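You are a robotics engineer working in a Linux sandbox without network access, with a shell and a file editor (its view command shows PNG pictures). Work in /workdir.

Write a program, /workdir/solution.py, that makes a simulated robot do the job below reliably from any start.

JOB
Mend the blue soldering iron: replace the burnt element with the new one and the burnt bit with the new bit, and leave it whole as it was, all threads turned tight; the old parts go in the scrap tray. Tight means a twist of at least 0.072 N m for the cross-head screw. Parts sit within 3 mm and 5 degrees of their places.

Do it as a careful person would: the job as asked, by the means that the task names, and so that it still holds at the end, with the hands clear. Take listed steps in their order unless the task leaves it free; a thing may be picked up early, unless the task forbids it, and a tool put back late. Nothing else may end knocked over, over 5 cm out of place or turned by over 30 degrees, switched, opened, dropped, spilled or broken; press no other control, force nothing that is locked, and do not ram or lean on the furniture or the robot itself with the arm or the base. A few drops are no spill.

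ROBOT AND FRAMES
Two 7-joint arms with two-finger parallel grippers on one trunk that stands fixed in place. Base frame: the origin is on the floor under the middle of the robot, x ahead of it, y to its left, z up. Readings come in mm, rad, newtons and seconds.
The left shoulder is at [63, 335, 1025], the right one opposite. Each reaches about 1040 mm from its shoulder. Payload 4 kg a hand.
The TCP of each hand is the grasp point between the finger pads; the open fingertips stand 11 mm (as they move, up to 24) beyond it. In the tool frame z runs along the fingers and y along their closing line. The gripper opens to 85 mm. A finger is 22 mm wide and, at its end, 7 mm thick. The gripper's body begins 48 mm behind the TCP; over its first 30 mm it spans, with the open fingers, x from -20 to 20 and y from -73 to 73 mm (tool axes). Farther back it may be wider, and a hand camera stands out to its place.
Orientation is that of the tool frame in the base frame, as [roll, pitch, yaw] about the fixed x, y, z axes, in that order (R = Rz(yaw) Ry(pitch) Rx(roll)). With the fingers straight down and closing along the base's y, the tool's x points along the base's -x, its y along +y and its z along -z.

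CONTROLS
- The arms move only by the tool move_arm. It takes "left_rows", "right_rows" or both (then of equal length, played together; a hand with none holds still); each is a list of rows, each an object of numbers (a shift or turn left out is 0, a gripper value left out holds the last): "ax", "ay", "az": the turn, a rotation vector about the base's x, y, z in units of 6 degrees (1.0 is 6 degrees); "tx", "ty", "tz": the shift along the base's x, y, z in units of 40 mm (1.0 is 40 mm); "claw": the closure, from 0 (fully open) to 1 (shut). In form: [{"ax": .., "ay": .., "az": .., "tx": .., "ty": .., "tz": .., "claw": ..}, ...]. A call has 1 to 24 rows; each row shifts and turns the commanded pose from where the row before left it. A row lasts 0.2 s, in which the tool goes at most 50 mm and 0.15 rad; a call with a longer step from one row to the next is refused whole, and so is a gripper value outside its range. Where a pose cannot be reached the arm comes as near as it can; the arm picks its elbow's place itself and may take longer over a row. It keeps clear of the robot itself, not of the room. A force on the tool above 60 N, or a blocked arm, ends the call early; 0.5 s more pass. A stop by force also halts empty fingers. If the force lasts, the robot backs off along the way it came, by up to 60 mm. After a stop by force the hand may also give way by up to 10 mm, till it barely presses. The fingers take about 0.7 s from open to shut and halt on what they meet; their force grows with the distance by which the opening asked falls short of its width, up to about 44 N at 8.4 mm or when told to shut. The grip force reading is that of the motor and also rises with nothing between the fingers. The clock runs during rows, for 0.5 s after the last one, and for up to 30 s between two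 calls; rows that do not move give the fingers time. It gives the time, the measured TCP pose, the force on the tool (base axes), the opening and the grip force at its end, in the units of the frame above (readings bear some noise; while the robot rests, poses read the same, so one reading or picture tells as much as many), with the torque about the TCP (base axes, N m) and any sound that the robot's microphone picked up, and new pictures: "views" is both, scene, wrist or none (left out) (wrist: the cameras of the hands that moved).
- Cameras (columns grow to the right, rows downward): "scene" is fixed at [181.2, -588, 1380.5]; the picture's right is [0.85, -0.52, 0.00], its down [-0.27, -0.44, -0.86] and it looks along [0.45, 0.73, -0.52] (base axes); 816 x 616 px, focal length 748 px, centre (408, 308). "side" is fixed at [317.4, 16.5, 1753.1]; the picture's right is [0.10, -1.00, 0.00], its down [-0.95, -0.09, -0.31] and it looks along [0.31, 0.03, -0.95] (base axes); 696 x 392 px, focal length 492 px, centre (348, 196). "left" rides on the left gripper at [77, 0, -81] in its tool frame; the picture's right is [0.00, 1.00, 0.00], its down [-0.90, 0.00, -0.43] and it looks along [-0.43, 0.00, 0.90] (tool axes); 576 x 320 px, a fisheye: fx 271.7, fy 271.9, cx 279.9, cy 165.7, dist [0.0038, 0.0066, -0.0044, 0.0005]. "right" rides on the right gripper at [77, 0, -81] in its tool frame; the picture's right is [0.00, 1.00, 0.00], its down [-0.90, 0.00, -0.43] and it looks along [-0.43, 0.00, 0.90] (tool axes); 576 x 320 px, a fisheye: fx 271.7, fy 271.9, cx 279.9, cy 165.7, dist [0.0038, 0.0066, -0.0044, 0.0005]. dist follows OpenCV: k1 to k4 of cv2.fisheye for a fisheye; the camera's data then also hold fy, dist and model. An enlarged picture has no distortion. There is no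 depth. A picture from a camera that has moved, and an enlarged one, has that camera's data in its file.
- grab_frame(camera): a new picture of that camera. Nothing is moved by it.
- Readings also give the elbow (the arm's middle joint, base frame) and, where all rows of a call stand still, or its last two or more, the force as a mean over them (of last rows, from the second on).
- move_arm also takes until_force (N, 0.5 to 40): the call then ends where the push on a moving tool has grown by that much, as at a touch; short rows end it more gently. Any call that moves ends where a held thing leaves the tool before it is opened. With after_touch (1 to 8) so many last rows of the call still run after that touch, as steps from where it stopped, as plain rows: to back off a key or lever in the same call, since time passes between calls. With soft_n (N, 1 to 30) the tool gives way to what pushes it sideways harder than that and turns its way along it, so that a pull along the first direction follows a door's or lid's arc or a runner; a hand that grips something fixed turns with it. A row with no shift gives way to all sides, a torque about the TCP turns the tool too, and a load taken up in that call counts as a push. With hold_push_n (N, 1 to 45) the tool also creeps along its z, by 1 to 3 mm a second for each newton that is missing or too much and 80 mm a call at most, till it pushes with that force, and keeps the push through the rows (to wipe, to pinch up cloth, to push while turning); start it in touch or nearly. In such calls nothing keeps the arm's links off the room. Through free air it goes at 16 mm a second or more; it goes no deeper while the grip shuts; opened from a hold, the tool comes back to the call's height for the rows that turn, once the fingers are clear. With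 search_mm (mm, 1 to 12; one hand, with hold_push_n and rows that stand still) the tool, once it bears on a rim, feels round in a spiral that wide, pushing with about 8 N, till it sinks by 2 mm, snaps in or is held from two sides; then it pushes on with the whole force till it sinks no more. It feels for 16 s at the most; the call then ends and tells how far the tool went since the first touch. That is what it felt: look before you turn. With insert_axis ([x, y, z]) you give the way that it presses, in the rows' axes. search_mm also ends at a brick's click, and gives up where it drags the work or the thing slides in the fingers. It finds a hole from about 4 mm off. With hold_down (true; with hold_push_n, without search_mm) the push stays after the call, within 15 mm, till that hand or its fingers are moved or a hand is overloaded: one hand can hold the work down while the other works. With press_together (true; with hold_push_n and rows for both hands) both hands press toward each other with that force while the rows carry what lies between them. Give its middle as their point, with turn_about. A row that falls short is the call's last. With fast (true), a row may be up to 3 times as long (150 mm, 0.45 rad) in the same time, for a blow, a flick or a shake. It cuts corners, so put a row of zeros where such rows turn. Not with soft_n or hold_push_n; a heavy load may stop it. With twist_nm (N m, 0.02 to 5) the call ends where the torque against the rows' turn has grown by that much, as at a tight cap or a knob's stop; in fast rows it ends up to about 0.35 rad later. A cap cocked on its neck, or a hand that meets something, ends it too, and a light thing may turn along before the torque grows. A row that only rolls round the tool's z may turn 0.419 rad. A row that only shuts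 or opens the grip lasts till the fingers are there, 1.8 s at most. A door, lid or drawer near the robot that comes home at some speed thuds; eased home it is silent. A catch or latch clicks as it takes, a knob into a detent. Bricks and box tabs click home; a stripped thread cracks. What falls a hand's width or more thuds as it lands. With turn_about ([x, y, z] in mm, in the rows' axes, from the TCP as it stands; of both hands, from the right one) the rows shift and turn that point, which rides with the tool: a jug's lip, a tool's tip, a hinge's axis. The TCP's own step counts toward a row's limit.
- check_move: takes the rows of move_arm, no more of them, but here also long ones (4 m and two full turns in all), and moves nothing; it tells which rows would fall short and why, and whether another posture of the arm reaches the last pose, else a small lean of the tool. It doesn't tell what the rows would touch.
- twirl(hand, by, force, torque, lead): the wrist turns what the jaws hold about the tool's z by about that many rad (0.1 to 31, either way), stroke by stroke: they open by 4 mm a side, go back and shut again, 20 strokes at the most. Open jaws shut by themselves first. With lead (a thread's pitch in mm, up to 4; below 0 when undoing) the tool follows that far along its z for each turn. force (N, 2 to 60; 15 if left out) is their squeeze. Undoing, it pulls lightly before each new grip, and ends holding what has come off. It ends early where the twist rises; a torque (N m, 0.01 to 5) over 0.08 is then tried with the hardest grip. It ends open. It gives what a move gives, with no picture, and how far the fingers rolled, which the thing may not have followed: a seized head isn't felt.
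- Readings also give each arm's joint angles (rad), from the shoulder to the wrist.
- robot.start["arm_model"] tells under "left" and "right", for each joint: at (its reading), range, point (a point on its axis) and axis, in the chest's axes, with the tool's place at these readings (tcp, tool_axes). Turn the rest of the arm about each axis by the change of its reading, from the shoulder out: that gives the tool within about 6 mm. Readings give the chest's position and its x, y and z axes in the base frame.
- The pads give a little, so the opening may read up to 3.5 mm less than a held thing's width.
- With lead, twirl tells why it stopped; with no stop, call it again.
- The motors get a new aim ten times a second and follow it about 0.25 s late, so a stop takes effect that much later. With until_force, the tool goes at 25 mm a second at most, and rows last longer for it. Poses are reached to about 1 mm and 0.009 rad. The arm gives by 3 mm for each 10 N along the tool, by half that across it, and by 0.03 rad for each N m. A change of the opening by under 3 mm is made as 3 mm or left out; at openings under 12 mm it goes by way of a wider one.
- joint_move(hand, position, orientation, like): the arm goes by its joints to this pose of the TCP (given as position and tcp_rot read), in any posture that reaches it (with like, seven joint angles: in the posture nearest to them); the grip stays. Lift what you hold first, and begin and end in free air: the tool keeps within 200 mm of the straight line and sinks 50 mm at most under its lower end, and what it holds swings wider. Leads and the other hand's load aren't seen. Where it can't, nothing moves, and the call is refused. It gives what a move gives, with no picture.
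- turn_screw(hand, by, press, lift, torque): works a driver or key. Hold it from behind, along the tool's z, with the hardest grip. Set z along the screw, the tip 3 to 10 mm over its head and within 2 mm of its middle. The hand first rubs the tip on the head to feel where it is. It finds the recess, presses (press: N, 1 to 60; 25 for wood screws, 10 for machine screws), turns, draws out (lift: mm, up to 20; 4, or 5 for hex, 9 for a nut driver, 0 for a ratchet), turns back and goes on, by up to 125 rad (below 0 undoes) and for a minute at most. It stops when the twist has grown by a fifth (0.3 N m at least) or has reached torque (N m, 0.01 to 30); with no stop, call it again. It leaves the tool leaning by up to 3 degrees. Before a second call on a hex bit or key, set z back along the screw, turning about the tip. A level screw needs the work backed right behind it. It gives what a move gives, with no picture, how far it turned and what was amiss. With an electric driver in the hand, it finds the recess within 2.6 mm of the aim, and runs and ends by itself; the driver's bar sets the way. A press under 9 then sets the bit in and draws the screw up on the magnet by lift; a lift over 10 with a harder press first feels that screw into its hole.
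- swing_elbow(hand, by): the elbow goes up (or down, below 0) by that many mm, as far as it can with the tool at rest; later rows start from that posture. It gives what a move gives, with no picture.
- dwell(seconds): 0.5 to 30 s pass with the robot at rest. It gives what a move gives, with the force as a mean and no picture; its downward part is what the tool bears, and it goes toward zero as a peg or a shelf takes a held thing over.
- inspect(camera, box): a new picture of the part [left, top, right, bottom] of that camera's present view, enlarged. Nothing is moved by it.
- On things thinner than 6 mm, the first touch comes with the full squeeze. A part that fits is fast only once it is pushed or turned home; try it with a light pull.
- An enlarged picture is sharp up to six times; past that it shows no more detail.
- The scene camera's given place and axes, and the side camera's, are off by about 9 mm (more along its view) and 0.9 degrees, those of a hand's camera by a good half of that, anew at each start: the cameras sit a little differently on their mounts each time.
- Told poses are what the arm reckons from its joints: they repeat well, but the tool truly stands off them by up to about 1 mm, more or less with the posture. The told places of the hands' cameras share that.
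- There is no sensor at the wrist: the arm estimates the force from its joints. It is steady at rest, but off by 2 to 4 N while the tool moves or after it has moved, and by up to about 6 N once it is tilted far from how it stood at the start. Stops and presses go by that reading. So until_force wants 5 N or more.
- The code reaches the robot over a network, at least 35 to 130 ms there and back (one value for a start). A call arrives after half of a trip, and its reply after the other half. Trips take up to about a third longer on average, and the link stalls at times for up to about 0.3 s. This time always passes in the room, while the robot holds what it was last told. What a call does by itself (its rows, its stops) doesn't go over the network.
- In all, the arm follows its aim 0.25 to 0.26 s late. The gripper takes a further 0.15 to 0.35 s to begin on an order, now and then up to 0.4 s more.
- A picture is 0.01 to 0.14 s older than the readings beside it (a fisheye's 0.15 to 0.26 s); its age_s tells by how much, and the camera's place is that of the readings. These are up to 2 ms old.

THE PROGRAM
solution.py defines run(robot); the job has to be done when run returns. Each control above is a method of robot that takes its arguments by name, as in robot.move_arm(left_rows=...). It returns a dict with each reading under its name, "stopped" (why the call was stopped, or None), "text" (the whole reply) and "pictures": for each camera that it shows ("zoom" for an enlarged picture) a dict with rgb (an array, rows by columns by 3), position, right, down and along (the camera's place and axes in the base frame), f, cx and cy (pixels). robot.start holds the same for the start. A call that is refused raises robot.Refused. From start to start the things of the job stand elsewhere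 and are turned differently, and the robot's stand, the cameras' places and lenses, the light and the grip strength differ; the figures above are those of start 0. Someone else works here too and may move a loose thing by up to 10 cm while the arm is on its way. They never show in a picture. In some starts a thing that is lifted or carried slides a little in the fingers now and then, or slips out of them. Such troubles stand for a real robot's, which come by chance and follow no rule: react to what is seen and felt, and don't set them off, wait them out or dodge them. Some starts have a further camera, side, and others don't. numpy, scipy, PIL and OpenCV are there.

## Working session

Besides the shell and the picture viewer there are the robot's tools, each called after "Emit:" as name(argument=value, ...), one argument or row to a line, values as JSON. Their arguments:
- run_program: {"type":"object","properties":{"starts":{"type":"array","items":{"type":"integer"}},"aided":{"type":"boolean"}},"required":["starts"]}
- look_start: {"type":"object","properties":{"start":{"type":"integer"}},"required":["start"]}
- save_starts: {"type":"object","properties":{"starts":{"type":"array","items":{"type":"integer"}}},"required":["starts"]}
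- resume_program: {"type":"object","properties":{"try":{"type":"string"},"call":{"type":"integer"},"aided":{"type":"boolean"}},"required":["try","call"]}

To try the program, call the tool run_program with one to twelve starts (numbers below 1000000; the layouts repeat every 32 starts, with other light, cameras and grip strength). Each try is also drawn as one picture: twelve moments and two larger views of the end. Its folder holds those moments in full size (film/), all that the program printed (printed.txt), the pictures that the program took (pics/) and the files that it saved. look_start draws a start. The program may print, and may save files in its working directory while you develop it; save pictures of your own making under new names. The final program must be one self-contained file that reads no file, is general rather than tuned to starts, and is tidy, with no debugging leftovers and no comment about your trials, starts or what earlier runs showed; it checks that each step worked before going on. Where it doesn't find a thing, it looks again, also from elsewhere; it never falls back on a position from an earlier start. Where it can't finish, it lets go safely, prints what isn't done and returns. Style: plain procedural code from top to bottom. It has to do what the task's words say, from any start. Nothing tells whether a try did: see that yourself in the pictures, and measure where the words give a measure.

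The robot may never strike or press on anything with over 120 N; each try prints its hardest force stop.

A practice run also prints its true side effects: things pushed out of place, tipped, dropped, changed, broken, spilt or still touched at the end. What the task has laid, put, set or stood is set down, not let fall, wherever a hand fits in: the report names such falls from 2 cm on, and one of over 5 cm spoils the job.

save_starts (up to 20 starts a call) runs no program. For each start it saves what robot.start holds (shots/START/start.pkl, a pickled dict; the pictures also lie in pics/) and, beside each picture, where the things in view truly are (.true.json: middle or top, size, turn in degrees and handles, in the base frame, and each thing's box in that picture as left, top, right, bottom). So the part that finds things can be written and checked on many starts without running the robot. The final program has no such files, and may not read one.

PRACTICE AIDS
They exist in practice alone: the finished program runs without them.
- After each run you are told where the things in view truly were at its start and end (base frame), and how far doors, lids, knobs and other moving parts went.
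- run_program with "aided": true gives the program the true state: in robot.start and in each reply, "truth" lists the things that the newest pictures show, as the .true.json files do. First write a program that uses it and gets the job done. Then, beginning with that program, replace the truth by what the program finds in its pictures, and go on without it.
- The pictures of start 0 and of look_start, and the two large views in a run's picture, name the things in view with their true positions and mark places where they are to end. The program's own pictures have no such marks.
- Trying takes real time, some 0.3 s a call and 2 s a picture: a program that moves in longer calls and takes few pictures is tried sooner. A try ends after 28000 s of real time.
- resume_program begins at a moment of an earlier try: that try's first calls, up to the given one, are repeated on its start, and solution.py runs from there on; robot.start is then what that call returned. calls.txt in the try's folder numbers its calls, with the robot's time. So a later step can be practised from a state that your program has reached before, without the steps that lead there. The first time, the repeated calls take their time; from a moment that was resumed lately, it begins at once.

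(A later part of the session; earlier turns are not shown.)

```bash
cd /workdir && cat src/p8.py src/p9.py
```

```text
# ---------------------------------------------------------------- the driver

STROKE_RISE = 0.6       # of a screw in one stroke of 270 degrees


def driver_grip(hand, frame):
    """The right hand takes the driver across its collar, the left one from behind."""
    if hand == "right":
        return grip_pose(frame, UP, *GRIPS["driver", "lying"][0])
    return join(spun(frame, bearing(UP @ frame[1])), upright((0, 0, 43)))


def pass_driver(giver):
    """Hand the driver over to the other hand."""
    taker, meeting = other_hand(giver), (np.array([450, 30, state["bench"] + 220]), tool_axes(90, 88))
    park(taker)
    set_fingers(taker, 60)
    begin_route(giver, [[driver_grip(giver, meeting)]], width(giver))
    see_grasp(giver, spread=(2, 0.5, 2, 0.5, 2, 0.5))
    frame = join(pose(giver), held[giver][1])
    begin_route(taker, [[backed(driver_grip(taker, frame), 75)]], 60)
    found, quality = refine([look(taker, place(frame, (0, 0, 70)), 90)], [("driver", frame)], (2, 2, 2, 0.7, 0.7, 0))
    frame = found if quality > 0.3 else frame
    tool = driver_grip(taker, frame)
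    stopped = move_to(taker, tool, step=8, until_force=10)
    settle(taker, (0, 0, 0), tool[0], 0.8, 2)
    set_fingers(taker, 60 if stopped else 0)
    check_grip(giver)
    if not 20 < width(taker) < 38:
        set_fingers(taker, 60)
        move_to(taker, backed(tool, 75))
        raise Failed("the driver could not be handed over")
    held[taker] = "driver", join(invert(pose(taker)), frame)
    del held[giver]
    set_fingers(giver, 60)
    move_to(giver, backed(pose(giver), 75))
    check_grip(taker)


def driver_tip():
    return place(held["left"][1], (0, 0, 204))


def spin_driver(axis, degrees, rise=0, **how):
    """Turn the driver about its tip, rising by so much meanwhile; tell why that was stopped, if it was."""
    calls = 1 if how.get("fast") else 3
    count = int(abs(degrees) / 13) + 1
    rows = [row(axis * rise / count / calls, axis * np.radians(degrees) / count / calls)] * count + [row()] * 2
    for _ in range(calls):
        stopped = play("left", rows, turn_about=(pose("left")[1] @ driver_tip()).tolist(), **how)
        if stopped:
            return stopped
    return ""


def take_stations(name, way):
    """The right hand goes to watch a screw from the side, the left one holds the driver high over it.

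    The driver leans toward the shoulder as far as the arm's reach asks for. Gives the tool's axes for the work.
    """
    head, iron = place(join(things["iron"], screw_seat(name, LOOSE)), (0, 0, 19)), things["iron"][0]
    sides = [bearing(head - iron) + s * a for s in (-1, 1) for a in range(60, 121, 10)]
    watches = [[(head + 5 * UP - tool_axes(side, 78) @ (15, 0, 90), tool_axes(side, 78))] for side in sides]
    if rate_routes("right", watches, width("right"))[0].min() > 5:
        park("left")
    side = sides[begin_route("right", watches, width("right"))]
    inward = bearing(chain("left", reading("left", "joint angles")[None])[2][0, 1] - head)
    options, routes = [], []
    for lean, aside in [(0, 0), *itertools.product((2.5, 5, 7, 9, 11), (-25, 0, 25))]:
        hinge = heading(inward + 90 + aside)
        leant = about(hinge, lean)
        if np.linalg.norm((head + 80 * leant @ UP - iron)[:2]) < 15.5:
            continue
        for roll in side + np.add.outer((90, 270), (-25, 0, 25)).ravel():
            turns = [leant @ tool_axes(roll + way * quarter, 0) for quarter in (0, 90, 180, 270)]
            stations = [(95, about(hinge, 9) @ turns[0])] + [(15, axes) for axes in turns]
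            routes.append([(head + height * UP - axes @ driver_tip(), axes) for height, axes in stations])
            options.append((0.04 * lean ** 2, turns[0]))
    return options[begin_route("left", routes, width("left"), extra=np.array([cost for cost, _ in options]))][1]


def watch(name, iron_seen, spread=(2.5, 0.05, 3, 0.02, 1.5, 0)):
    """See the driver's tip and the screw from the side; gives how high the screw stands over its tight place.

    iron_seen is where the right hand sees the iron; it ties that hand's view to the left hand's.
    """
    seat = join(things["iron"], screw_seat(name, TIGHT))
    feet = seat[0] + np.outer(np.arange(-1.5, 6.5, 0.1), UP)
    for _ in range(3):
        view = look("right", place(things[name], (0, 0, 32)), 48)
        view["tool"] = shifted(view["tool"], things["iron"][0] - iron_seen)
        score = rate_poses([view], [("head", seat)], feet, np.tile(seat[1], (len(feet), 1, 1)), 0.3, 0.7)
        peaks = score == maximum_filter1d(score, 21)        # a pin behind the screw can look like its recess
        fits = [refine([view], [("screw", (foot, seat[1]))], (0.6, 0.6, 0.1, 1.5, 1.5, 0)) for foot in feet[peaks]]
        frame, quality = fits[np.argmax(score[peaks] * [quality for _, quality in fits])]
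        if see_grasp("left", view, spread) and quality > 0.27:
            things[name] = frame
            return (frame[0] - seat[0])[2]
        spread = 1.5 * np.array(spread)
    raise Failed("the %s or the driver's tip is not seen" % name)


def driver_sits_well():
    position, axes = held["left"][1]
    grip = position + 43 * axes[:, 2]
    return abs(grip[0]) < 6 and -12 < grip[2] < 16 and axes[2, 2] > np.cos(np.radians(4))


def aim_driver(name, axes, way):
    """Bring the driver's tip over a screw and measure both from several sides; gives where the right hand sees the iron."""
    axis = -axes[:, 2]
    sight("left", "iron")
    move_to("left", (place(things[name], (0, 0, 19)) + 18 * axis - axes @ driver_tip(), axes), step=8, until_force=10)
    seen, quality = refine([look("right", things["iron"][0] + 10 * UP, 48)], parts_of(group("iron")), (2, 2, 2, 0, 0, 0.3))
    if quality < 0.4 or not sight("left", "iron"):
        raise Failed("the iron is not seen")
    watch(name, seen[0])
    shift_by("left", place(things[name], (0, 0, 19)) + 12 * axis - place(pose("left"), driver_tip()))
    first = things["iron"]
    spin_driver(axis, 180 * way, fast=True)
    if sight("left", "iron"):       # the camera's errors cancel between opposite sides
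        move_group(group("iron"), ((first[0] + things["iron"][0]) / 2, first[1]))
    watch(name, seen[0])
    spin_driver(axis, -90 * way, fast=True)
    watch(name, seen[0], (0.05, 1, 0.05, 0.5, 0.02, 0))
    spin_driver(axis, -90 * way, fast=True)
    return seen[0]


def stroke(name, axis, way, **how):
    """One turn of the driver through 270 degrees; tell whether the twist against it stopped it."""
    head, start = place(things[name], (0, 0, 19)), pose("left")[1]
    shift_by("left", head + 5 * axis - place(pose("left"), driver_tip()))
    settle("left", driver_tip(), head + 2 * axis, 0.8, 3)
    play("left", [row(-4.5 * axis)] * 2 + [row()])
    stopped = spin_driver(axis, 270 * way, STROKE_RISE * way, **how)
    if not stopped and abs(driver_tip()[0]) > 1.2:       # set the driver straight in the fingers, with the screw as the pivot
        shift_by("left", np.clip(0.7 * driver_tip()[0], -3, 3) * pose("left")[1][:, 0])
    turned = (way * np.degrees(turn_between(start, pose("left")[1]) @ axis) + 30) % 360 - 30
    shift_by("left", 16 * axis)
    spin_driver(axis, -way * (turned if stopped else 270), fast=True)
    return "torque" in stopped


def drive(name, way):
    """Undo (way 1) or tighten (way -1) a screw; tell whether that is done, or the driver has to be gripped anew."""
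    axes = take_stations(name, way)
    axis, high = -axes[:, 2], pose("left")
    iron_seen, stops, undone = aim_driver(name, axes, way), 0, 0
    for _ in range(25):
        height = watch(name, iron_seen)
        undone = max(height, undone + STROKE_RISE) if height > 3.7 else height      # a free screw rises no further
        done = undone > 6.1 if way > 0 else stops > 1 and height < 1.8
        if done or not driver_sits_well():
            move_to("left", high, step=10)
            return done
        if way > 0:
            stroke(name, axis, way, fast=True)
        else:
            stops = stops + 1 if stroke(name, axis, way, fast=not stops, twist_nm=0.5) else 0
    move_to("left", high, step=10)
    raise Failed("the %s does not turn" % name)


def drive_all(way, waiting):
    """Fetch the driver, undo or tighten the screws in the list, striking them off, and put the driver back."""
    for _ in range(40):
        try:
            if not held and not waiting and "driver" not in homes:
                return
            if not held and "driver" not in things:
                hunt("driver")
            elif not held:
                take("driver", hands=["right"])
            elif "right" in held and not waiting:
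                park("left")
                deliver("right", None, [shifted(homes["driver"], 6 * UP)])
                del homes["driver"]
                park("right")
            elif "right" in held:
                pass_driver("right")
            elif not waiting or not driver_sits_well():
                pass_driver("left")
            elif drive(waiting[0], way):
                del waiting[0]
        except Dropped as lost:
            hunt(*lost.args)
    raise Failed("the work with the driver could not be finished")


# ---------------------------------------------------------------- the job

def tray_seats(kind, across):
    """Poses for a part just over the tray's floor."""
    (tilt, height, _), length = SHAPES[kind]["rests"][-1], SHAPES[kind]["profile"][-1][0]
    turns = [about(UP, yaw) @ about(Y, tilt) for yaw in (0, 180)]
    return [((0, across, 14 + height) - axes @ (0, 0, length / 2), axes) for axes in turns]


def in_tray(name):
    middle = place(things[name], SHAPES[kind_of(name)]["spot"])
    return (np.abs(place(invert(things["tray"]), middle)) < (72, 52, 35)).all()


def find_dropped(name, place_lost, holes):
    """A part that fell near one of the holes is looked for there when it is taken again, any other on the bench."""
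    near = [(np.linalg.norm((frame[0] - place_lost)[:2]), host, frame) for host, frame in holes]
    _, host, frame = min(near + [(90, None, None)], key=lambda each: each[0])
    if host:
        hosts[name], things[name] = host, frame
    else:
        hunt(name, place_lost)


def carry(name, host, seats, depth=0):
    """Take a part to one of the seats on a host, and see that it is there."""
    for _ in range(8):
        holes = [(hosts[name], things[name])] if name in hosts else []
        try:
            if name not in things:
                hunt(name)
            if name not in hosts and host == ("tray" if in_tray(name) else "rack"):
                return      # a screw that has fallen on the bench may wait there
            if name not in hosts and host == "rack":
                lay_in_the_open(name)
                continue
            hand = take(name, [join(things[host], seat) for seat in seats])
            if not hand:
                continue
            deliver(hand, host, seats, depth)
            seat = things[name]
            if depth:
                placed = confirm(hand, name, rise_of(seat)) and things[name][0][2] < seat[0][2] + 1.8
            else:
                placed = confirm(hand, host) and in_tray(name)
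            park(hand)
            if placed:
                return
        except Dropped as lost:
            find_dropped(*lost.args, holes + [(host, join(things[host], seats[0]))] * bool(depth))
    raise Failed("the %s does not stay on the %s" % (name, host))


def take_out(name, hole):
    """Move a screw from the iron to a hole of the rack; if it does not come, undo it further."""
    if state.pop("stuck", None) == name:
        drive_all(1, [name])
    try:
        carry(name, "rack", [upright((hole, 0, 12.5))], 9.5)
    except Failed:
        state["stuck"] = name if hosts.get(name) == "iron" else None
        raise


def clear_hands():
    """Set down what a hand holds, the driver at its place and a part in the tray, and move the hands away."""
    try:
        if "driver" in homes:
            drive_all(1, [])
        for hand, (name, _) in list(held.items()):
            deliver(hand, "tray", tray_seats(kind_of(name), 40))
    except (Failed, state["robot"].Refused):
        for hand in list(held):
            name, grasp = held.pop(hand)
            shift_by(hand, (state["bench"] - pose(hand)[0][2]) * UP, step=5, until_force=6)
            things[name] = join(pose(hand), grasp)
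            back_off(hand, width(hand) + 12, 60)
    for hand in HANDS:
        with contextlib.suppress(Failed):
            park(hand)


def steps():
    yield "finding the things", survey, ()
    yield "scrapping the burnt bit", carry, ("old bit", "tray", tray_seats("bit", -30))
    yield "undoing the screws", drive_all, (1, list(SCREWS))
    for name, hole in zip(SCREWS, (-60, -30, 0)):
        yield "taking out the " + name, take_out, (name, hole)
    yield "scrapping the burnt element", carry, ("old element", "tray", tray_seats("element", 14))
    yield "fitting the new element", carry, ("new element", "iron", [upright(ELEMENT_SEAT)], 10.5)
    for name in reversed(SCREWS):
        yield "putting in the " + name, carry, (name, "iron", [screw_seat(name, LOOSE)], 4.5)
    yield "tightening the screws", drive_all, (-1, list(SCREWS))
    yield "fitting the new bit", carry, ("new bit", "iron", [upright(BIT_SEAT)], 22.5)


def attempt(title, step, args):
    """Do a step, with up to four tries; tell whether it worked."""
    for _ in range(4):
        try:
            step(*args)
            return True
        except (Failed, state["robot"].Refused) as trouble:
            print("Trouble in %s: %s" % (title, trouble))
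            clear_hands()
    return False


def run(robot):
    state.update(robot=robot, now=robot.start, arms=robot.start["arm_model"], bench=745.0, mounts=dict.fromkeys(HANDS, MOUNT))
    plan = list(steps())
    for number, step in enumerate(plan):
        if not attempt(*step):
            print("Not done: " + "; ".join(title for title, _, _ in plan[number:]) + ".")
            return
    print("The iron is mended.")
```

```bash
cd /workdir && cat src/dev.py; cat mkdrops.py off.py offall.py vv.py lg.sh ed.py
```

```text
# ================= development only
import pickle
np.set_printoptions(precision=2, suppress=True, linewidth=200)
TRUE = {}
LOG = []
MOVES = []
_call = call
def call(name, **args):
    r = _call(name, **args)
    state['calls'] = state.get('calls', 0) + 1
    seen = {}
    for t in r.get('truth') or []:
        seen.setdefault(t['name'], []).append(t)
    TRUE.update(seen)
    if 'left_position' in r and name != 'inspect': MOVES.append((state['calls'], name, r['time_s'], {k: r[k] for k in r if k.startswith(('left_', 'right_'))}))
    if r.get('stopped'): print('   STOP', state['calls'], name, r['stopped'].replace('the force on the tool changed by as much as was asked','TOUCH').split('; the commanded')[0][:130])
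    extra = [l for l in r['text'].split('\n') if not l.startswith(('left_', 'right_', 'chest', 'time_s', 'stopped', 'truth', 'left joints', 'right joints', 'stops so far')) and l.strip()]
    if extra and name not in ('inspect', 'grab_frame'): print('   TEXT', name, [e[:200] for e in extra])
    return r
_snap = snap
def snap(hand, box):
    before = state['now']['time_s']
    v = _snap(hand, box)
    if state['now']['time_s'] == before and not state.get('warned'): print('INSPECT HAS NO READINGS'); state['warned'] = 1
    v['n'] = state['calls']; v['tag'] = state.get('tag'); v['true'] = {k: list(t) for k, t in TRUE.items()}
    v['things'] = dict(things); v['held'] = dict(held)
    LOG.append(dict(v, rgb=cv2.imencode('.jpg', v['rgb'], [cv2.IMWRITE_JPEG_QUALITY, 97, cv2.IMWRITE_JPEG_SAMPLING_FACTOR, cv2.IMWRITE_JPEG_SAMPLING_FACTOR_444])[1]))
    return v
def say(tag, h):
    print(tag, 'c', state['calls'], 't', state['now']['time_s'], h, pose(h)[0], 'F', reading(h, 'wrist_force'), 'M', reading(h, 'moment'), 'w', width(h), 'q', reading(h, 'joint angles'))
def dump():
    keys = ('hand', 'tool', 'opening', 'f', 'centre', 'rgb', 'n', 'tag', 'true', 'things', 'held')
    pickle.dump(dict(views=[{k: v[k] for k in keys} for v in LOG], true=TRUE, moves=MOVES, hosts=hosts, state={k: v for k, v in state.items() if k not in ('robot', 'now', 'first views')},
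                     now={k: v for k, v in state['now'].items() if k != 'pictures'}, things=things, held=held), open('D.pkl', 'wb'))
_log = open('log.txt', 'w')
def print(*a, **k):
    _log.write(' '.join(str(v) for v in a) + '\n'); _log.flush()
def nearest(name, xy):
    return min(TRUE[name], key=lambda t: np.hypot(*(np.array(t['centre'][:2]) - xy[:2])))
def _fmt(x):
    if isinstance(x, tuple) and len(x) == 2 and isinstance(x[1], np.ndarray) and x[1].shape == (3, 3):
        return '<%s z%s>' % (np.round(x[0], 1), np.round(x[1][:, 2], 3))
    if isinstance(x, np.ndarray) and x.ndim == 2: return ''
    if isinstance(x, dict): return 'view%s' % x.get('n') if 'rgb' in x else str(x)
    if isinstance(x, (list, tuple)): return '(' + ','.join(_fmt(v) for v in x[:4]) + (',..)' if len(x) > 4 else ')')
    if isinstance(x, (float, np.floating)): return '%.2f' % x
    return str(x)
_depth = [0]
def trace(name, after=None, args=True, pre=False):
    f = globals()[name]
    def g(*a, **k):
        if pre: print(' ' * _depth[0] + '>' + name, _fmt(a) if args else '', 'c', state.get('calls'), 't', state['now']['time_s'])
        _depth[0] += 1
        try: r = f(*a, **k)
        finally: _depth[0] -= 1
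        if not pre or r is not None or after: print(' ' * _depth[0] + name, _fmt(a) if args and not pre else '', '->', _fmt(r), after(r, *a, **k) if after else '')
        return r
    globals()[name] = g
FITS = []
_refine = refine
def refine(views, parts, spread):
    r = _refine(views, parts, spread)
    if not state.get('searching') and parts[0][0] != 'pad':
        FITS.append(([v['n'] for v in views], [v['tool'] for v in views], parts, tuple(spread), r, dict(things), {h: (n, join(pose(h), g)) for h, (n, g) in held.items()}))
        print(' ' * _depth[0] + 'fit#%d' % (len(FITS) - 1), 'v', [v['n'] for v in views], [k for k, _ in parts[:2]], 'q %.2f' % r[1], 'd', (r[0][0] - parts[0][1][0]) @ parts[0][1][1], np.degrees(turn_between(parts[0][1][1], r[0][1])) @ parts[0][1][1])
    return r
_search = search
def search(*a):
    state['searching'] = True
    r = _search(*a)
    state['searching'] = False
    print(' ' * _depth[0] + 'search', a[1][0][0], _fmt(r))
    return r
_rate = rate_routes
_begin = begin_route
def begin_route(hand, routes, opening, skip=(), extra=0):
    c, p = _rate(hand, routes, opening, skip); b = int(np.argmin(c + extra))
    if c[b] > 2.5: print(' ' * _depth[0] + 'route', hand, b, 'cost %.1f' % c[b], routes[b][0][0], p[b])
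    globals()['rate_routes'] = lambda *a: (c, p)
    try: return _begin(hand, routes, opening, skip, extra)
    finally: globals()['rate_routes'] = _rate
TN = {'old bit': 'burnt bit', 'old element': 'burnt element', 'driver': 'cross screwdriver'}
def truth(name, p):
    n = 'cross-head screw' if 'screw' in name else TN.get(name, name)
    if n not in TRUE: return ''
    t = nearest(n, p); return 'TRUE %s %s tilt %s yaw %s' % (t['centre'], t.get('foot_top_z'), t.get('tilt'), t.get('yaw'))
def hf(h): return join(pose(h), held[h][1]) if h in held else None
for n in ('take', 'lay_in_the_open', 'set_in_the_open', 'deliver', 'pass_driver', 'drive', 'hunt'): trace(n, pre=True, args=n != 'deliver')
trace('choose_grip', args=False)
trace('grip_and_lift', args=False, after=lambda r, h, *a: 'w %s F %s' % (width(h), reading(h, 'wrist_force')))
trace('lower_into', args=False, after=lambda r, h, g, d: 'foot-goal %s F %s %s' % (hf(h)[0] - g[0], reading(h, 'wrist_force'), truth(held[h][0], g[0])))
trace('stroke', args=False, after=lambda r, n, *a, **k: 't %s %s' % (state['now']['time_s'], truth(n, things[n][0])))
_spin = spin_driver
def spin_driver(axis, degrees, rise=0, **how):
    r = _spin(axis, degrees, rise, **how)
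    if rise: print('  spun', 'tip-head', (place(pose('left'), driver_tip()) - place(things[state['screw']], (0, 0, 19))), 'F', reading('left', 'wrist_force'), 'M', reading('left', 'moment'))
    return r
_drive = drive
def drive(name, way):
    state['screw'] = name
    return _drive(name, way)
_js = joint_step
def joint_step(hand, angles):
    r = _js(hand, angles)
    if not r: print('  JOINT STEP FAILED', hand, reading(hand, 'joint angles'), angles)
    if r and hand in held and np.linalg.norm(pose(hand)[0] - state['lifted']) > 50: force_drop(hand, 'way')
    return r
trace('take_stations', args=False, after=lambda r, *a: 'lean %.1f' % np.degrees(np.arccos(-r[2, 2])))
trace('confirm')
trace('watch', args=False, after=lambda r, *a: 'tip %s grip %s' % (driver_tip(), place(held['left'][1], (0, 0, 43))))
DROPS = {}
def force_drop(hand, when):
    if state['tag'] == 'survey': return
    key = (int(state['tag']), when)
    plan = DROPS.get(str([round(v) for v in state['robot'].start['left_position']]), [])
    if hand in held and key in plan:
        plan.remove(key)
        print('FORCED DROP', key, held[hand][0], hf(hand)[0])
        set_fingers(hand, 50); call('dwell', seconds=1); check_grip(hand, 'left the tool')
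_gl = grip_and_lift
def grip_and_lift(hand, *a):
    r = _gl(hand, *a)
    state['lifted'] = pose(hand)[0]
    if r: force_drop(hand, 'lift')
    return r
_sg = see_grasp
def see_grasp(hand, *a, **k):
    force_drop(hand, 'route')
    return _sg(hand, *a, **k)
_hunt = hunt
def hunt(name, *p):
    try: _hunt(name, *p)
    finally: print('HUNTED', name, _fmt(things.get(name)), [(t['centre'], t['tilt'], t['yaw']) for t in TRUE.get('cross-head screw' if 'screw' in name else TN.get(name, name), [])])
_dump = dump
def dump():
    _dump(); pickle.dump(FITS, open('F.pkl', 'wb'))
def traced(step):
    def g(*a):
        import traceback
        try: return step(*a)
        except Exception:
            print(traceback.format_exc()[-900:]); dump(); raise
    return g
def run(robot):
    import traceback, copy
    t0 = time.time()
    state.update(robot=robot, now=robot.start, bench=745.0, mounts=dict.fromkeys(HANDS, MOUNT), calls=0)
    first = 0; lost = []
    if RESUME:
        first = RESUME[1]; s, a, b, c = pickle.load(open('/workdir/runs/%s/cp%d.pkl' % RESUME, 'rb'))
        state.update(s); things.update(a); hosts.update(b); held.update(c)
    else: state['arms'] = robot.start['arm_model']
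    try:
        for k, (title, step, args) in enumerate(steps()):
            if k < first or k in SKIP: continue
            if k > LAST: break
            pickle.dump(({k: v for k, v in state.items() if k not in ('robot', 'now', 'first views')}, things, hosts, held), open('cp%d.pkl' % k, 'wb'))
            print('=== step', k, title, 'call', state['calls'], 't', state['now']['time_s'], 'real', int(time.time() - t0))
            state['tag'] = 'survey' if k == 0 else str(k)
            drill = str([round(v) for v in robot.start['left_position']]) in DROPS
            if drill:
                if k == 11 or args and args[0] in lost: continue
                for _ in range(2):
                    try: traced(step)(*args); break
                    except (Failed, robot.Refused) as trouble: print('Trouble in', title, trouble); clear_hands()
                else:
                    print('GAVE UP'); lost.append(args and args[0]); things.pop(args[0], 0) if args else 0
                    if k in (0, 2): break
            elif not attempt(title, traced(step), args): print('GAVE UP'); break
        print('=== END call', state['calls'], 't', state['now']['time_s'], 'real', int(time.time() - t0))
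        pickle.dump(({k: v for k, v in state.items() if k not in ('robot', 'now', 'first views')}, things, hosts, held), open('cpend.pkl', 'wb'))
    except Exception:
        print(traceback.format_exc()[-1500:])
    dump()
import sys,pickle
def write(plans):
    out={}
    for st,plan in plans.items():
        s=pickle.load(open(f'/workdir/shots/{st}/start.pkl','rb'))
        out[str([round(v) for v in s['left_position']])]=plan
    open('/workdir/drops.py','w').write('DROPS.update(%r)\n'%out); print(out)
import pickle,os,sys
for p in ('p1','p2','p3','p4','p5','p6'):
    if os.path.exists(f'/workdir/src/{p}.py'): exec(compile(open(f'/workdir/src/{p}.py').read(),p,'exec'))
from sh import sheet
np.set_printoptions(precision=2,suppress=True,linewidth=200)
def load(run,cal=True):
    D=pickle.load(open(f'/workdir/runs/{run}/D.pkl','rb')); V=D['views']; [v.update(rgb=cv2.imdecode(v['rgb'],1)) for v in V if v['rgb'].ndim<3]; state.clear(); state["vain hunts"]=0; state.update(D["state"]); things.clear(); state['now']=D['now']
    state['first views']=[v for v in V if v['tag']=='survey' and v['opening']>80 and v['f']<380]
    if cal and state['mounts']['left'][0][0]==77:
        f=f'/workdir/runs/{run}/cal.pkl'
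        if not os.path.exists(f):
            z=[calibrate(h,[v for v in V if v['hand']==h and v['tag']=='survey'],[v for v in V if v['hand']==h and v['tag'] in('open','shut')]) for h in HANDS]
            pickle.dump((state['mounts'],z),open(f,'wb'))
        state['mounts'],z=pickle.load(open(f,'rb')); state['bench']=np.mean(z)
    return V,D
def draw(v,parts,im=None,spacing=1.5,occl=True):
    im=v['rgb'].copy() if im is None else im
    for kind,f in parts:
        P,U,N=[a[0] for a in outline(v,kind,f[0][None],f[1][None],spacing)]
        hid=~N.any(1)
        if occl:
            if kind!='pad': hid|=behind_fingers(v,P)
            for k,g in parts: hid|=behind_part(v,P,k,g)
        for u in U[~hid]:
            if abs(u).max()<5000: cv2.circle(im,tuple(np.round(u*16).astype(int)),10,(0,255,0),-1,cv2.LINE_AA,4)
    return im
def old(run):
    out=[]
    for e in pickle.load(open(f'/workdir/runs/{run}/D.pkl','rb'))['log']:
        p=e['pic']
        if 'along' not in p or e['hand'] not in HANDS: continue
        A=Rotation.from_matrix(np.array([p[k] for k in('right','down','along')]).T).as_matrix()
        out.append(dict(hand=e['hand'],tool=join((np.array(p['position']),A),invert(MOUNT)),opening=e['w'][e['hand']],f=p['f'],centre=np.array([p['cx'],p['cy']])-.5,rgb=p['rgb'],tag=e['tag'],truth=e['truth']))
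    return out
import json,glob
def pics(run,hand,opening):
    out=[]
    for f in sorted(glob.glob(f'/workdir/runs/{run}/pics/*zoom.json')):
        p=json.load(open(f))
        A=Rotation.from_matrix(np.array([p[k] for k in('right','down','along')]).T).as_matrix()
        out.append(dict(hand=hand,tool=join((np.array(p['position']),A),invert(MOUNT)),opening=opening,f=p['f'],centre=np.array([p['cx'],p['cy']])-.5,rgb=cv2.imread(f[:-4]+'png')[...,::-1].copy(),tag=f[-13:-10]))
    return out
def load010(st):
    D=pickle.load(open(f'/workdir/runs/010_start{st}/D.pkl','rb')); V=[]; T={}
    for (tag,h),s,pics_,truth,*_ in D:
        if tag=='frame': continue
        p=list(pics_.values())[0]; A=Rotation.from_matrix(np.array([p[k] for k in('right','down','along')]).T).as_matrix()
        V.append(dict(hand=h,tool=join((np.array(p['position']),A),invert(MOUNT)),opening=s[h][2],f=p['f'],centre=np.array([p['cx'],p['cy']])-.5,rgb=p['rgb'],tag=tag))
        for t in truth or []: T[t['name']]=[t]
    state.clear(); things.clear(); state.update(bench=745.,mounts={h:MOUNT for h in HANDS})
    f=f'/workdir/runs/010_start{st}/cal.pkl'
    if not os.path.exists(f):
        z=[calibrate(h,[v for v in V if v['hand']==h and v['tag']=='survey'],[v for v in V if v['hand']==h and v['tag'] in('open','shut')]) for h in HANDS]
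        pickle.dump((state['mounts'],z),open(f,'wb'))
    state['mounts'],z=pickle.load(open(f,'rb')); state['bench']=np.mean(z)
    return [v for v in V if v['tag']=='survey'],T
def surveys():
    for st in (1,5,8,17,20,27): yield (f'010/{st}',*load010(st))
    for r in sorted(glob.glob('/workdir/runs/02*/D.pkl')):
        V,D=load(r.split('/')[-2]); V=[v for v in V if v['tag']=='survey']
        if len(V)>=8: yield r.split('/')[-2],V[:8],{**D['true'],**V[7]['true']}
def true_frames(T):
    F={}; I=np.eye(3); C=lambda n:np.array(T[n][0]['centre'],float); Yw=lambda n,a=0:about(UP,T[n][0]['yaw']+a)
    if 'burnt element' in T: F['iron']=np.r_[C('burnt element')[:2],882],I
    if 'screw block' in T: F['rack']=C('screw block')-11*UP,Yw('screw block')
    if 'spares block' in T: F['spares']=C('spares block')-11*UP,Yw('spares block')
    if 'iron scrap' in T: F['tray']=np.r_[T['iron scrap'][0]['top'][:2],740],Yw('iron scrap',90)
    if 'cross screwdriver' in T: R=Yw('cross screwdriver')@about(Y,91.8); F['driver']=C('cross screwdriver')-R[:,2]*102-UP*2,R
    if 'new element' in T and T['new element'][0]['tilt']==0: F['new element']=C('new element')-49*UP,Yw('new element',-30)
    return F
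exec(open('/workdir/off.py').read())
for p in ('p7','p8','p9'): exec(compile(open(f'/workdir/src/{p}.py').read(),p,'exec'))
def cp(run,k):
    V,D=load(run,False); s,a,b,c=pickle.load(open(f'/workdir/runs/{run}/cp{k}.pkl','rb')); things.update(a); hosts.clear(); hosts.update(b); held.clear(); held.update(c); return V,D
# vv.py cols width run:n ... : raw views with the believed things drawn
exec(open('/workdir/off.py').read())
ims=[]; cache={}
for a in sys.argv[3:]:
    run,n=a.split(':')
    if run not in cache: cache={run:load(run,False)}
    v={v['n']:v for v in cache[run][0]}[int(n)]
    im=v['rgb'].copy()
    if os.environ.get('DRAW'): im=draw(v,[(kind_of(k),f) for k,f in v['things'].items()],spacing=3)
    ims.append(cv2.putText(im,a[-8:],(5,25),0,.8,(0,255,0),2))
sheet(ims,int(sys.argv[1]),int(sys.argv[2]),'tmp/a.png')
#!/bin/bash
# lg.sh RUN FROMSTEP [TOSTEP] : compact log
awk -v a="=== step $2 " -v b="=== step ${3:-99} " 'index($0,a){p=1} index($0,b){p=0} p' /workdir/runs/$1/log.txt | grep -v "stops so far\|^ *fit#.*\('driver'\]\|\['screw'\]\)\|~~~\|\^^^\|^  File\|^    [a-z]*.*(.*)$\|^Traceback\|^$\|~^" | sed 's/  */ /g' | cut -c1-${W:-170}
def sub(f,a,b):
    f='/workdir/src/'+f+'.py'; s=open(f).read(); assert s.count(a)==1,(f,a,s.count(a)); open(f,'w').write(s.replace(a,b))
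```

View /workdir/tmp/a.png

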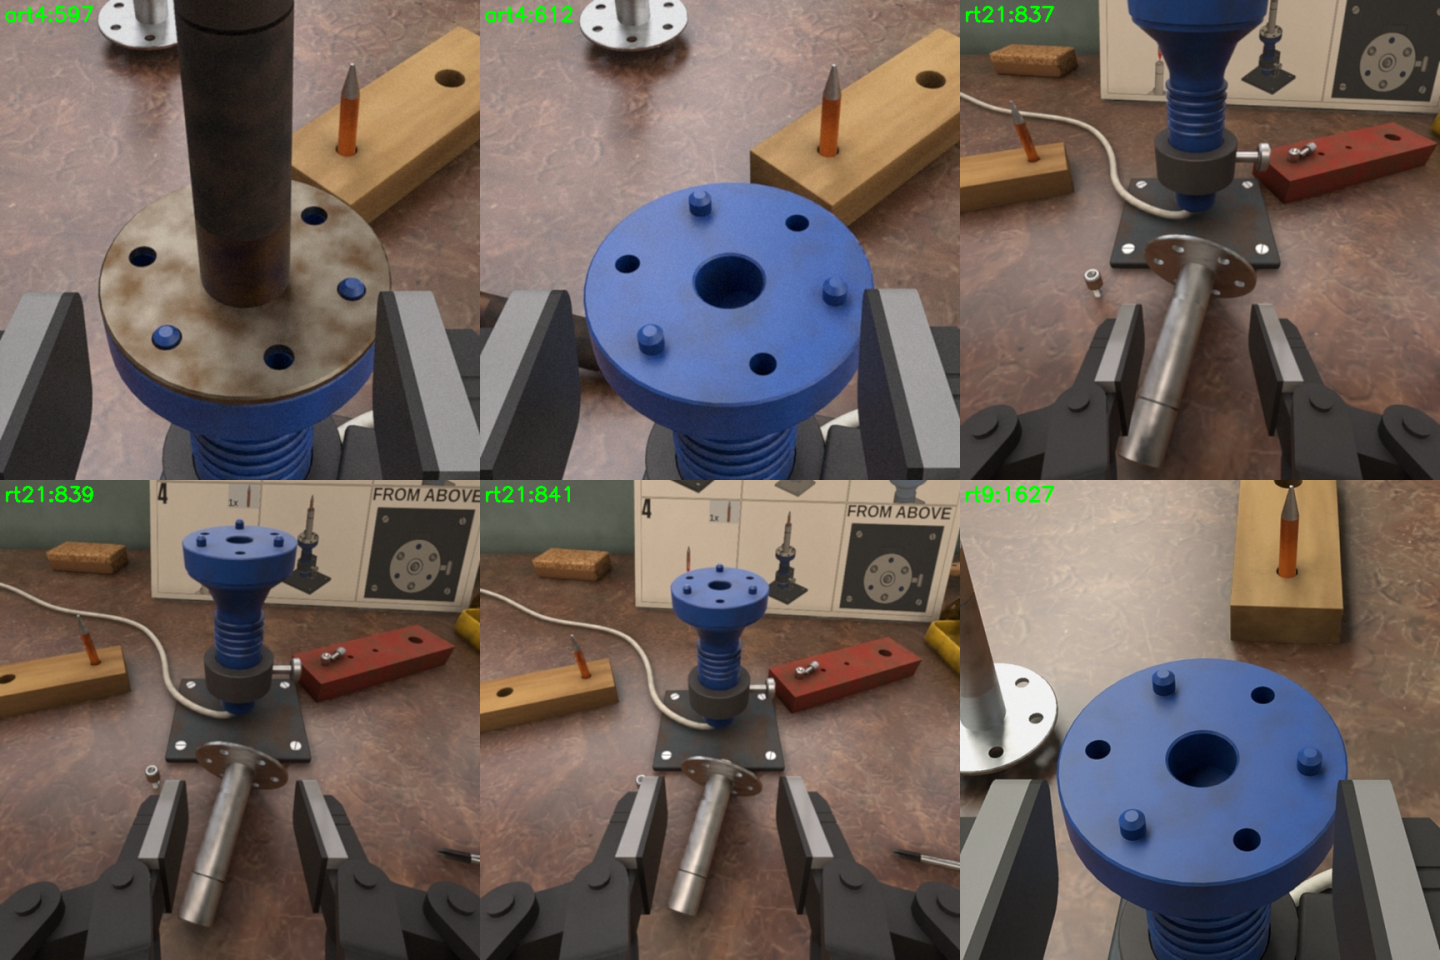

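```bash
cd /workdir && ls runs | tail -30; W=200 ./lg.sh 031_start4 6 7 | head -70
```

```text
023_start0
023_start1
023_start2
023_start3
024_start2
025_start0
025_start1
025_start3
025_start5
026_start3
027_start0
027_start1
027_start3
027_start5
028_start0
028_start1
028_start2
028_start5
029_start0
029_start17
029_start27
029_start6
030_start11
030_start30
030_start38
030_start48
031_start21
031_start28
031_start4
031_start9
=== step 6 scrapping the burnt element call 593 t 1194.8 real 1555
>take (old element,(<[ 685.3 -303.7 785.2] z[ 0.93 0.3 -0.23]>,<[ 776.8 -274. 785.2] z[-0.93 -0.3 -0.23]>)) c 593 t 1194.8
 choose_grip -> (1.85,right,(70,32,(0,0,15))) 
 fit#273 v [597] ['iron', 'element'] q 0.88 d [-0.11 -0.64 0.11] [-0. 0. 0.07]
 fit#274 v [597] ['element'] q 0.89 d [-0.02 -0.11 -0.02] [0.1 0.11 0.11]
 confirm (right,old element,0) -> True 
 grip_and_lift -> True w 18.0 F [-1.7 0. 1.3]
take -> right 
>deliver c 604 t 1214.7
FORCED DROP (6, 'way') old element [673.23 70.28 993.24]
 TEXT move_arm ['heard: thud, thud']
>take (old element,(<[ 685.3 -303.7 785.2] z[ 0.93 0.3 -0.23]>,<[ 776.8 -274. 785.2] z[-0.93 -0.3 -0.23]>)) c 608 t 1220.7
 choose_grip -> (1.74,right,(70,32,(0,0,15))) 
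 fit#275 v [612] ['iron', 'element'] q 0.47 d [ 0.28 0.12 -2.91] [-0. -0. 0.04]
 fit#276 v [612] ['element'] q 0.52 d [ 0.04 0.09 -0.24] [-0.12 -0.13 0.17]
 confirm (right,old element,0) -> True 
 grip_and_lift -> False w 40.0 F [0.3 1.3 1.9]
 choose_grip -> (1.72,right,(70,32,(0,0,15))) 
 fit#277 v [620] ['iron', 'element'] q 0.48 d [-0.8 0.54 -0.54] [-0. -0. 0.05]
 fit#278 v [620] ['element'] q 0.53 d [ 0.05 0.03 -0.07] [-0.05 -0.1 0.12]
 confirm (right,old element,0) -> True 
 grip_and_lift -> False w 40.0 F [-0.2 0.1 3.3]
 choose_grip -> (1.74,right,(70,32,(0,0,15))) 
 fit#279 v [630] ['iron', 'element'] q 0.48 d [0.14 0.1 0.04] [-0. -0. -0.]
 fit#280 v [630] ['element'] q 0.53 d [ 0.03 -0.02 0.02] [-0.01 -0.04 -0. ]
 confirm (right,old element,0) -> True 
 grip_and_lift -> False w 40.0 F [-0.2 1.4 2.4]
 choose_grip -> (1.73,right,(70,32,(0,0,15))) 
 fit#281 v [641] ['iron', 'element'] q 0.48 d [ 0.29 -0.02 -0.03] [ 0. -0. 0.]
 fit#282 v [641] ['element'] q 0.54 d [ 0.02 -0.01 0.01] [ 0.01 -0.02 -0.02]
 confirm (right,old element,0) -> True 
 grip_and_lift -> False w 40.0 F [-1.2 0.6 4.4]
 choose_grip -> (1.73,right,(70,32,(0,0,15))) 
 fit#283 v [651] ['iron', 'element'] q 0.48 d [-0.28 -0.01 -0.31] [-0. -0. 0.02]
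 fit#284 v [651] ['element'] q 0.53 d [ 0. 0. -0.01] [-0.01 0.02 0.04]
 confirm (right,old element,0) -> True 
 grip_and_lift -> False w 40.0 F [-0.1 -0.4 3.4]
 choose_grip -> (1.73,right,(70,32,(0,0,15))) 
 fit#285 v [660] ['iron', 'element'] q 0.50 d [-0.2 -0.03 0.29] [ 0. -0. 0.03]
 fit#286 v [660] ['element'] q 0.53 d [ 0.02 -0.02 0.02] [0.02 0. 0.08]
 confirm (right,old element,0) -> True 
 grip_and_lift -> False w 40.0 F [1.3 1.9 4.2]
 choose_grip -> (1.72,right,(70,32,(0,0,15))) 
 fit#287 v [670] ['iron', 'element'] q 0.49 d [ 0.25 -0.15 0.13] [0. 0. 0.01]
 fit#288 v [670] ['element'] q 0.52 d [ 0.01 -0.02 0.02] [-0.01 0.02 -0.02]
 confirm (right,old element,0) -> True 
 grip_and_lift -> False w 40.0 F [-1.2 1.1 2.5]
 choose_grip -> (1.71,right,(70,32,(0,0,15))) 
 fit#289 v [681] ['iron', 'element'] q 0.48 d [-0.15 0.3 -0.08] [ 0. -0. -0.02]
 fit#290 v [681] ['element'] q 0.53 d [ 0.01 -0. 0. ] [ 0.01 -0.02 -0.04]
 confirm (right,old element,0) -> True 
 grip_and_lift -> False w 40.0 F [-0.4 2.2 2.7]
 choose_grip -> (1.71,right,(70,32,(0,0,15))) 
 fit#291 v [690] ['iron', 'element'] q 0.49 d [-0.14 -0.08 -0.14] [-0. 0. -0.01]
 fit#292 v [690] ['element'] q 0.52 d [ 0. -0.02 0.02] [-0.01 0.03 -0.06]
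 confirm (right,old element,0) -> True 
 grip_and_lift -> False w 40.0 F [-1.3 -0.5 2.6]
<run_path>.Failed: the old element could not be taken
Trouble in scrapping the burnt element the old element could not be taken
>take (old element,(<[ 685.3 -303.7 785.2] z[ 0.93 0.3 -0.23]>,<[ 776.8 -274. 785.2] z[-0.93 -0.3 -0.23]>)) c 699 t 1357.8
 choose_grip -> (1.81,right,(70,32,(0,0,15))) 
 fit#293 v [703] ['iron', 'element'] q 0.49 d [ 0.14 -0.5 0.09] [-0. 0. 0.06]
 fit#294 v [703] ['element'] q 0.53 d [-0.05 -0.07 0.06] [-0.04 0.18 0.31]
 confirm (right,old element,0) -> True 
 grip_and_lift -> False w 40.0 F [-0.6 -1. 1.5]
 choose_grip -> (1.43,right,(70,32,(0,0,15))) 
 fit#295 v [714] ['iron', 'element'] q 0.48 d [0.38 0.42 0.1 ] [-0. 0. -0.02]
 fit#296 v [714] ['element'] q 0.53 d [-0.01 -0.03 0. ] [-0.05 0.11 -0.02]
 confirm (right,old element,0) -> True 
 grip_and_lift -> False w 40.0 F [-0.4 -0.7 3.1]
```

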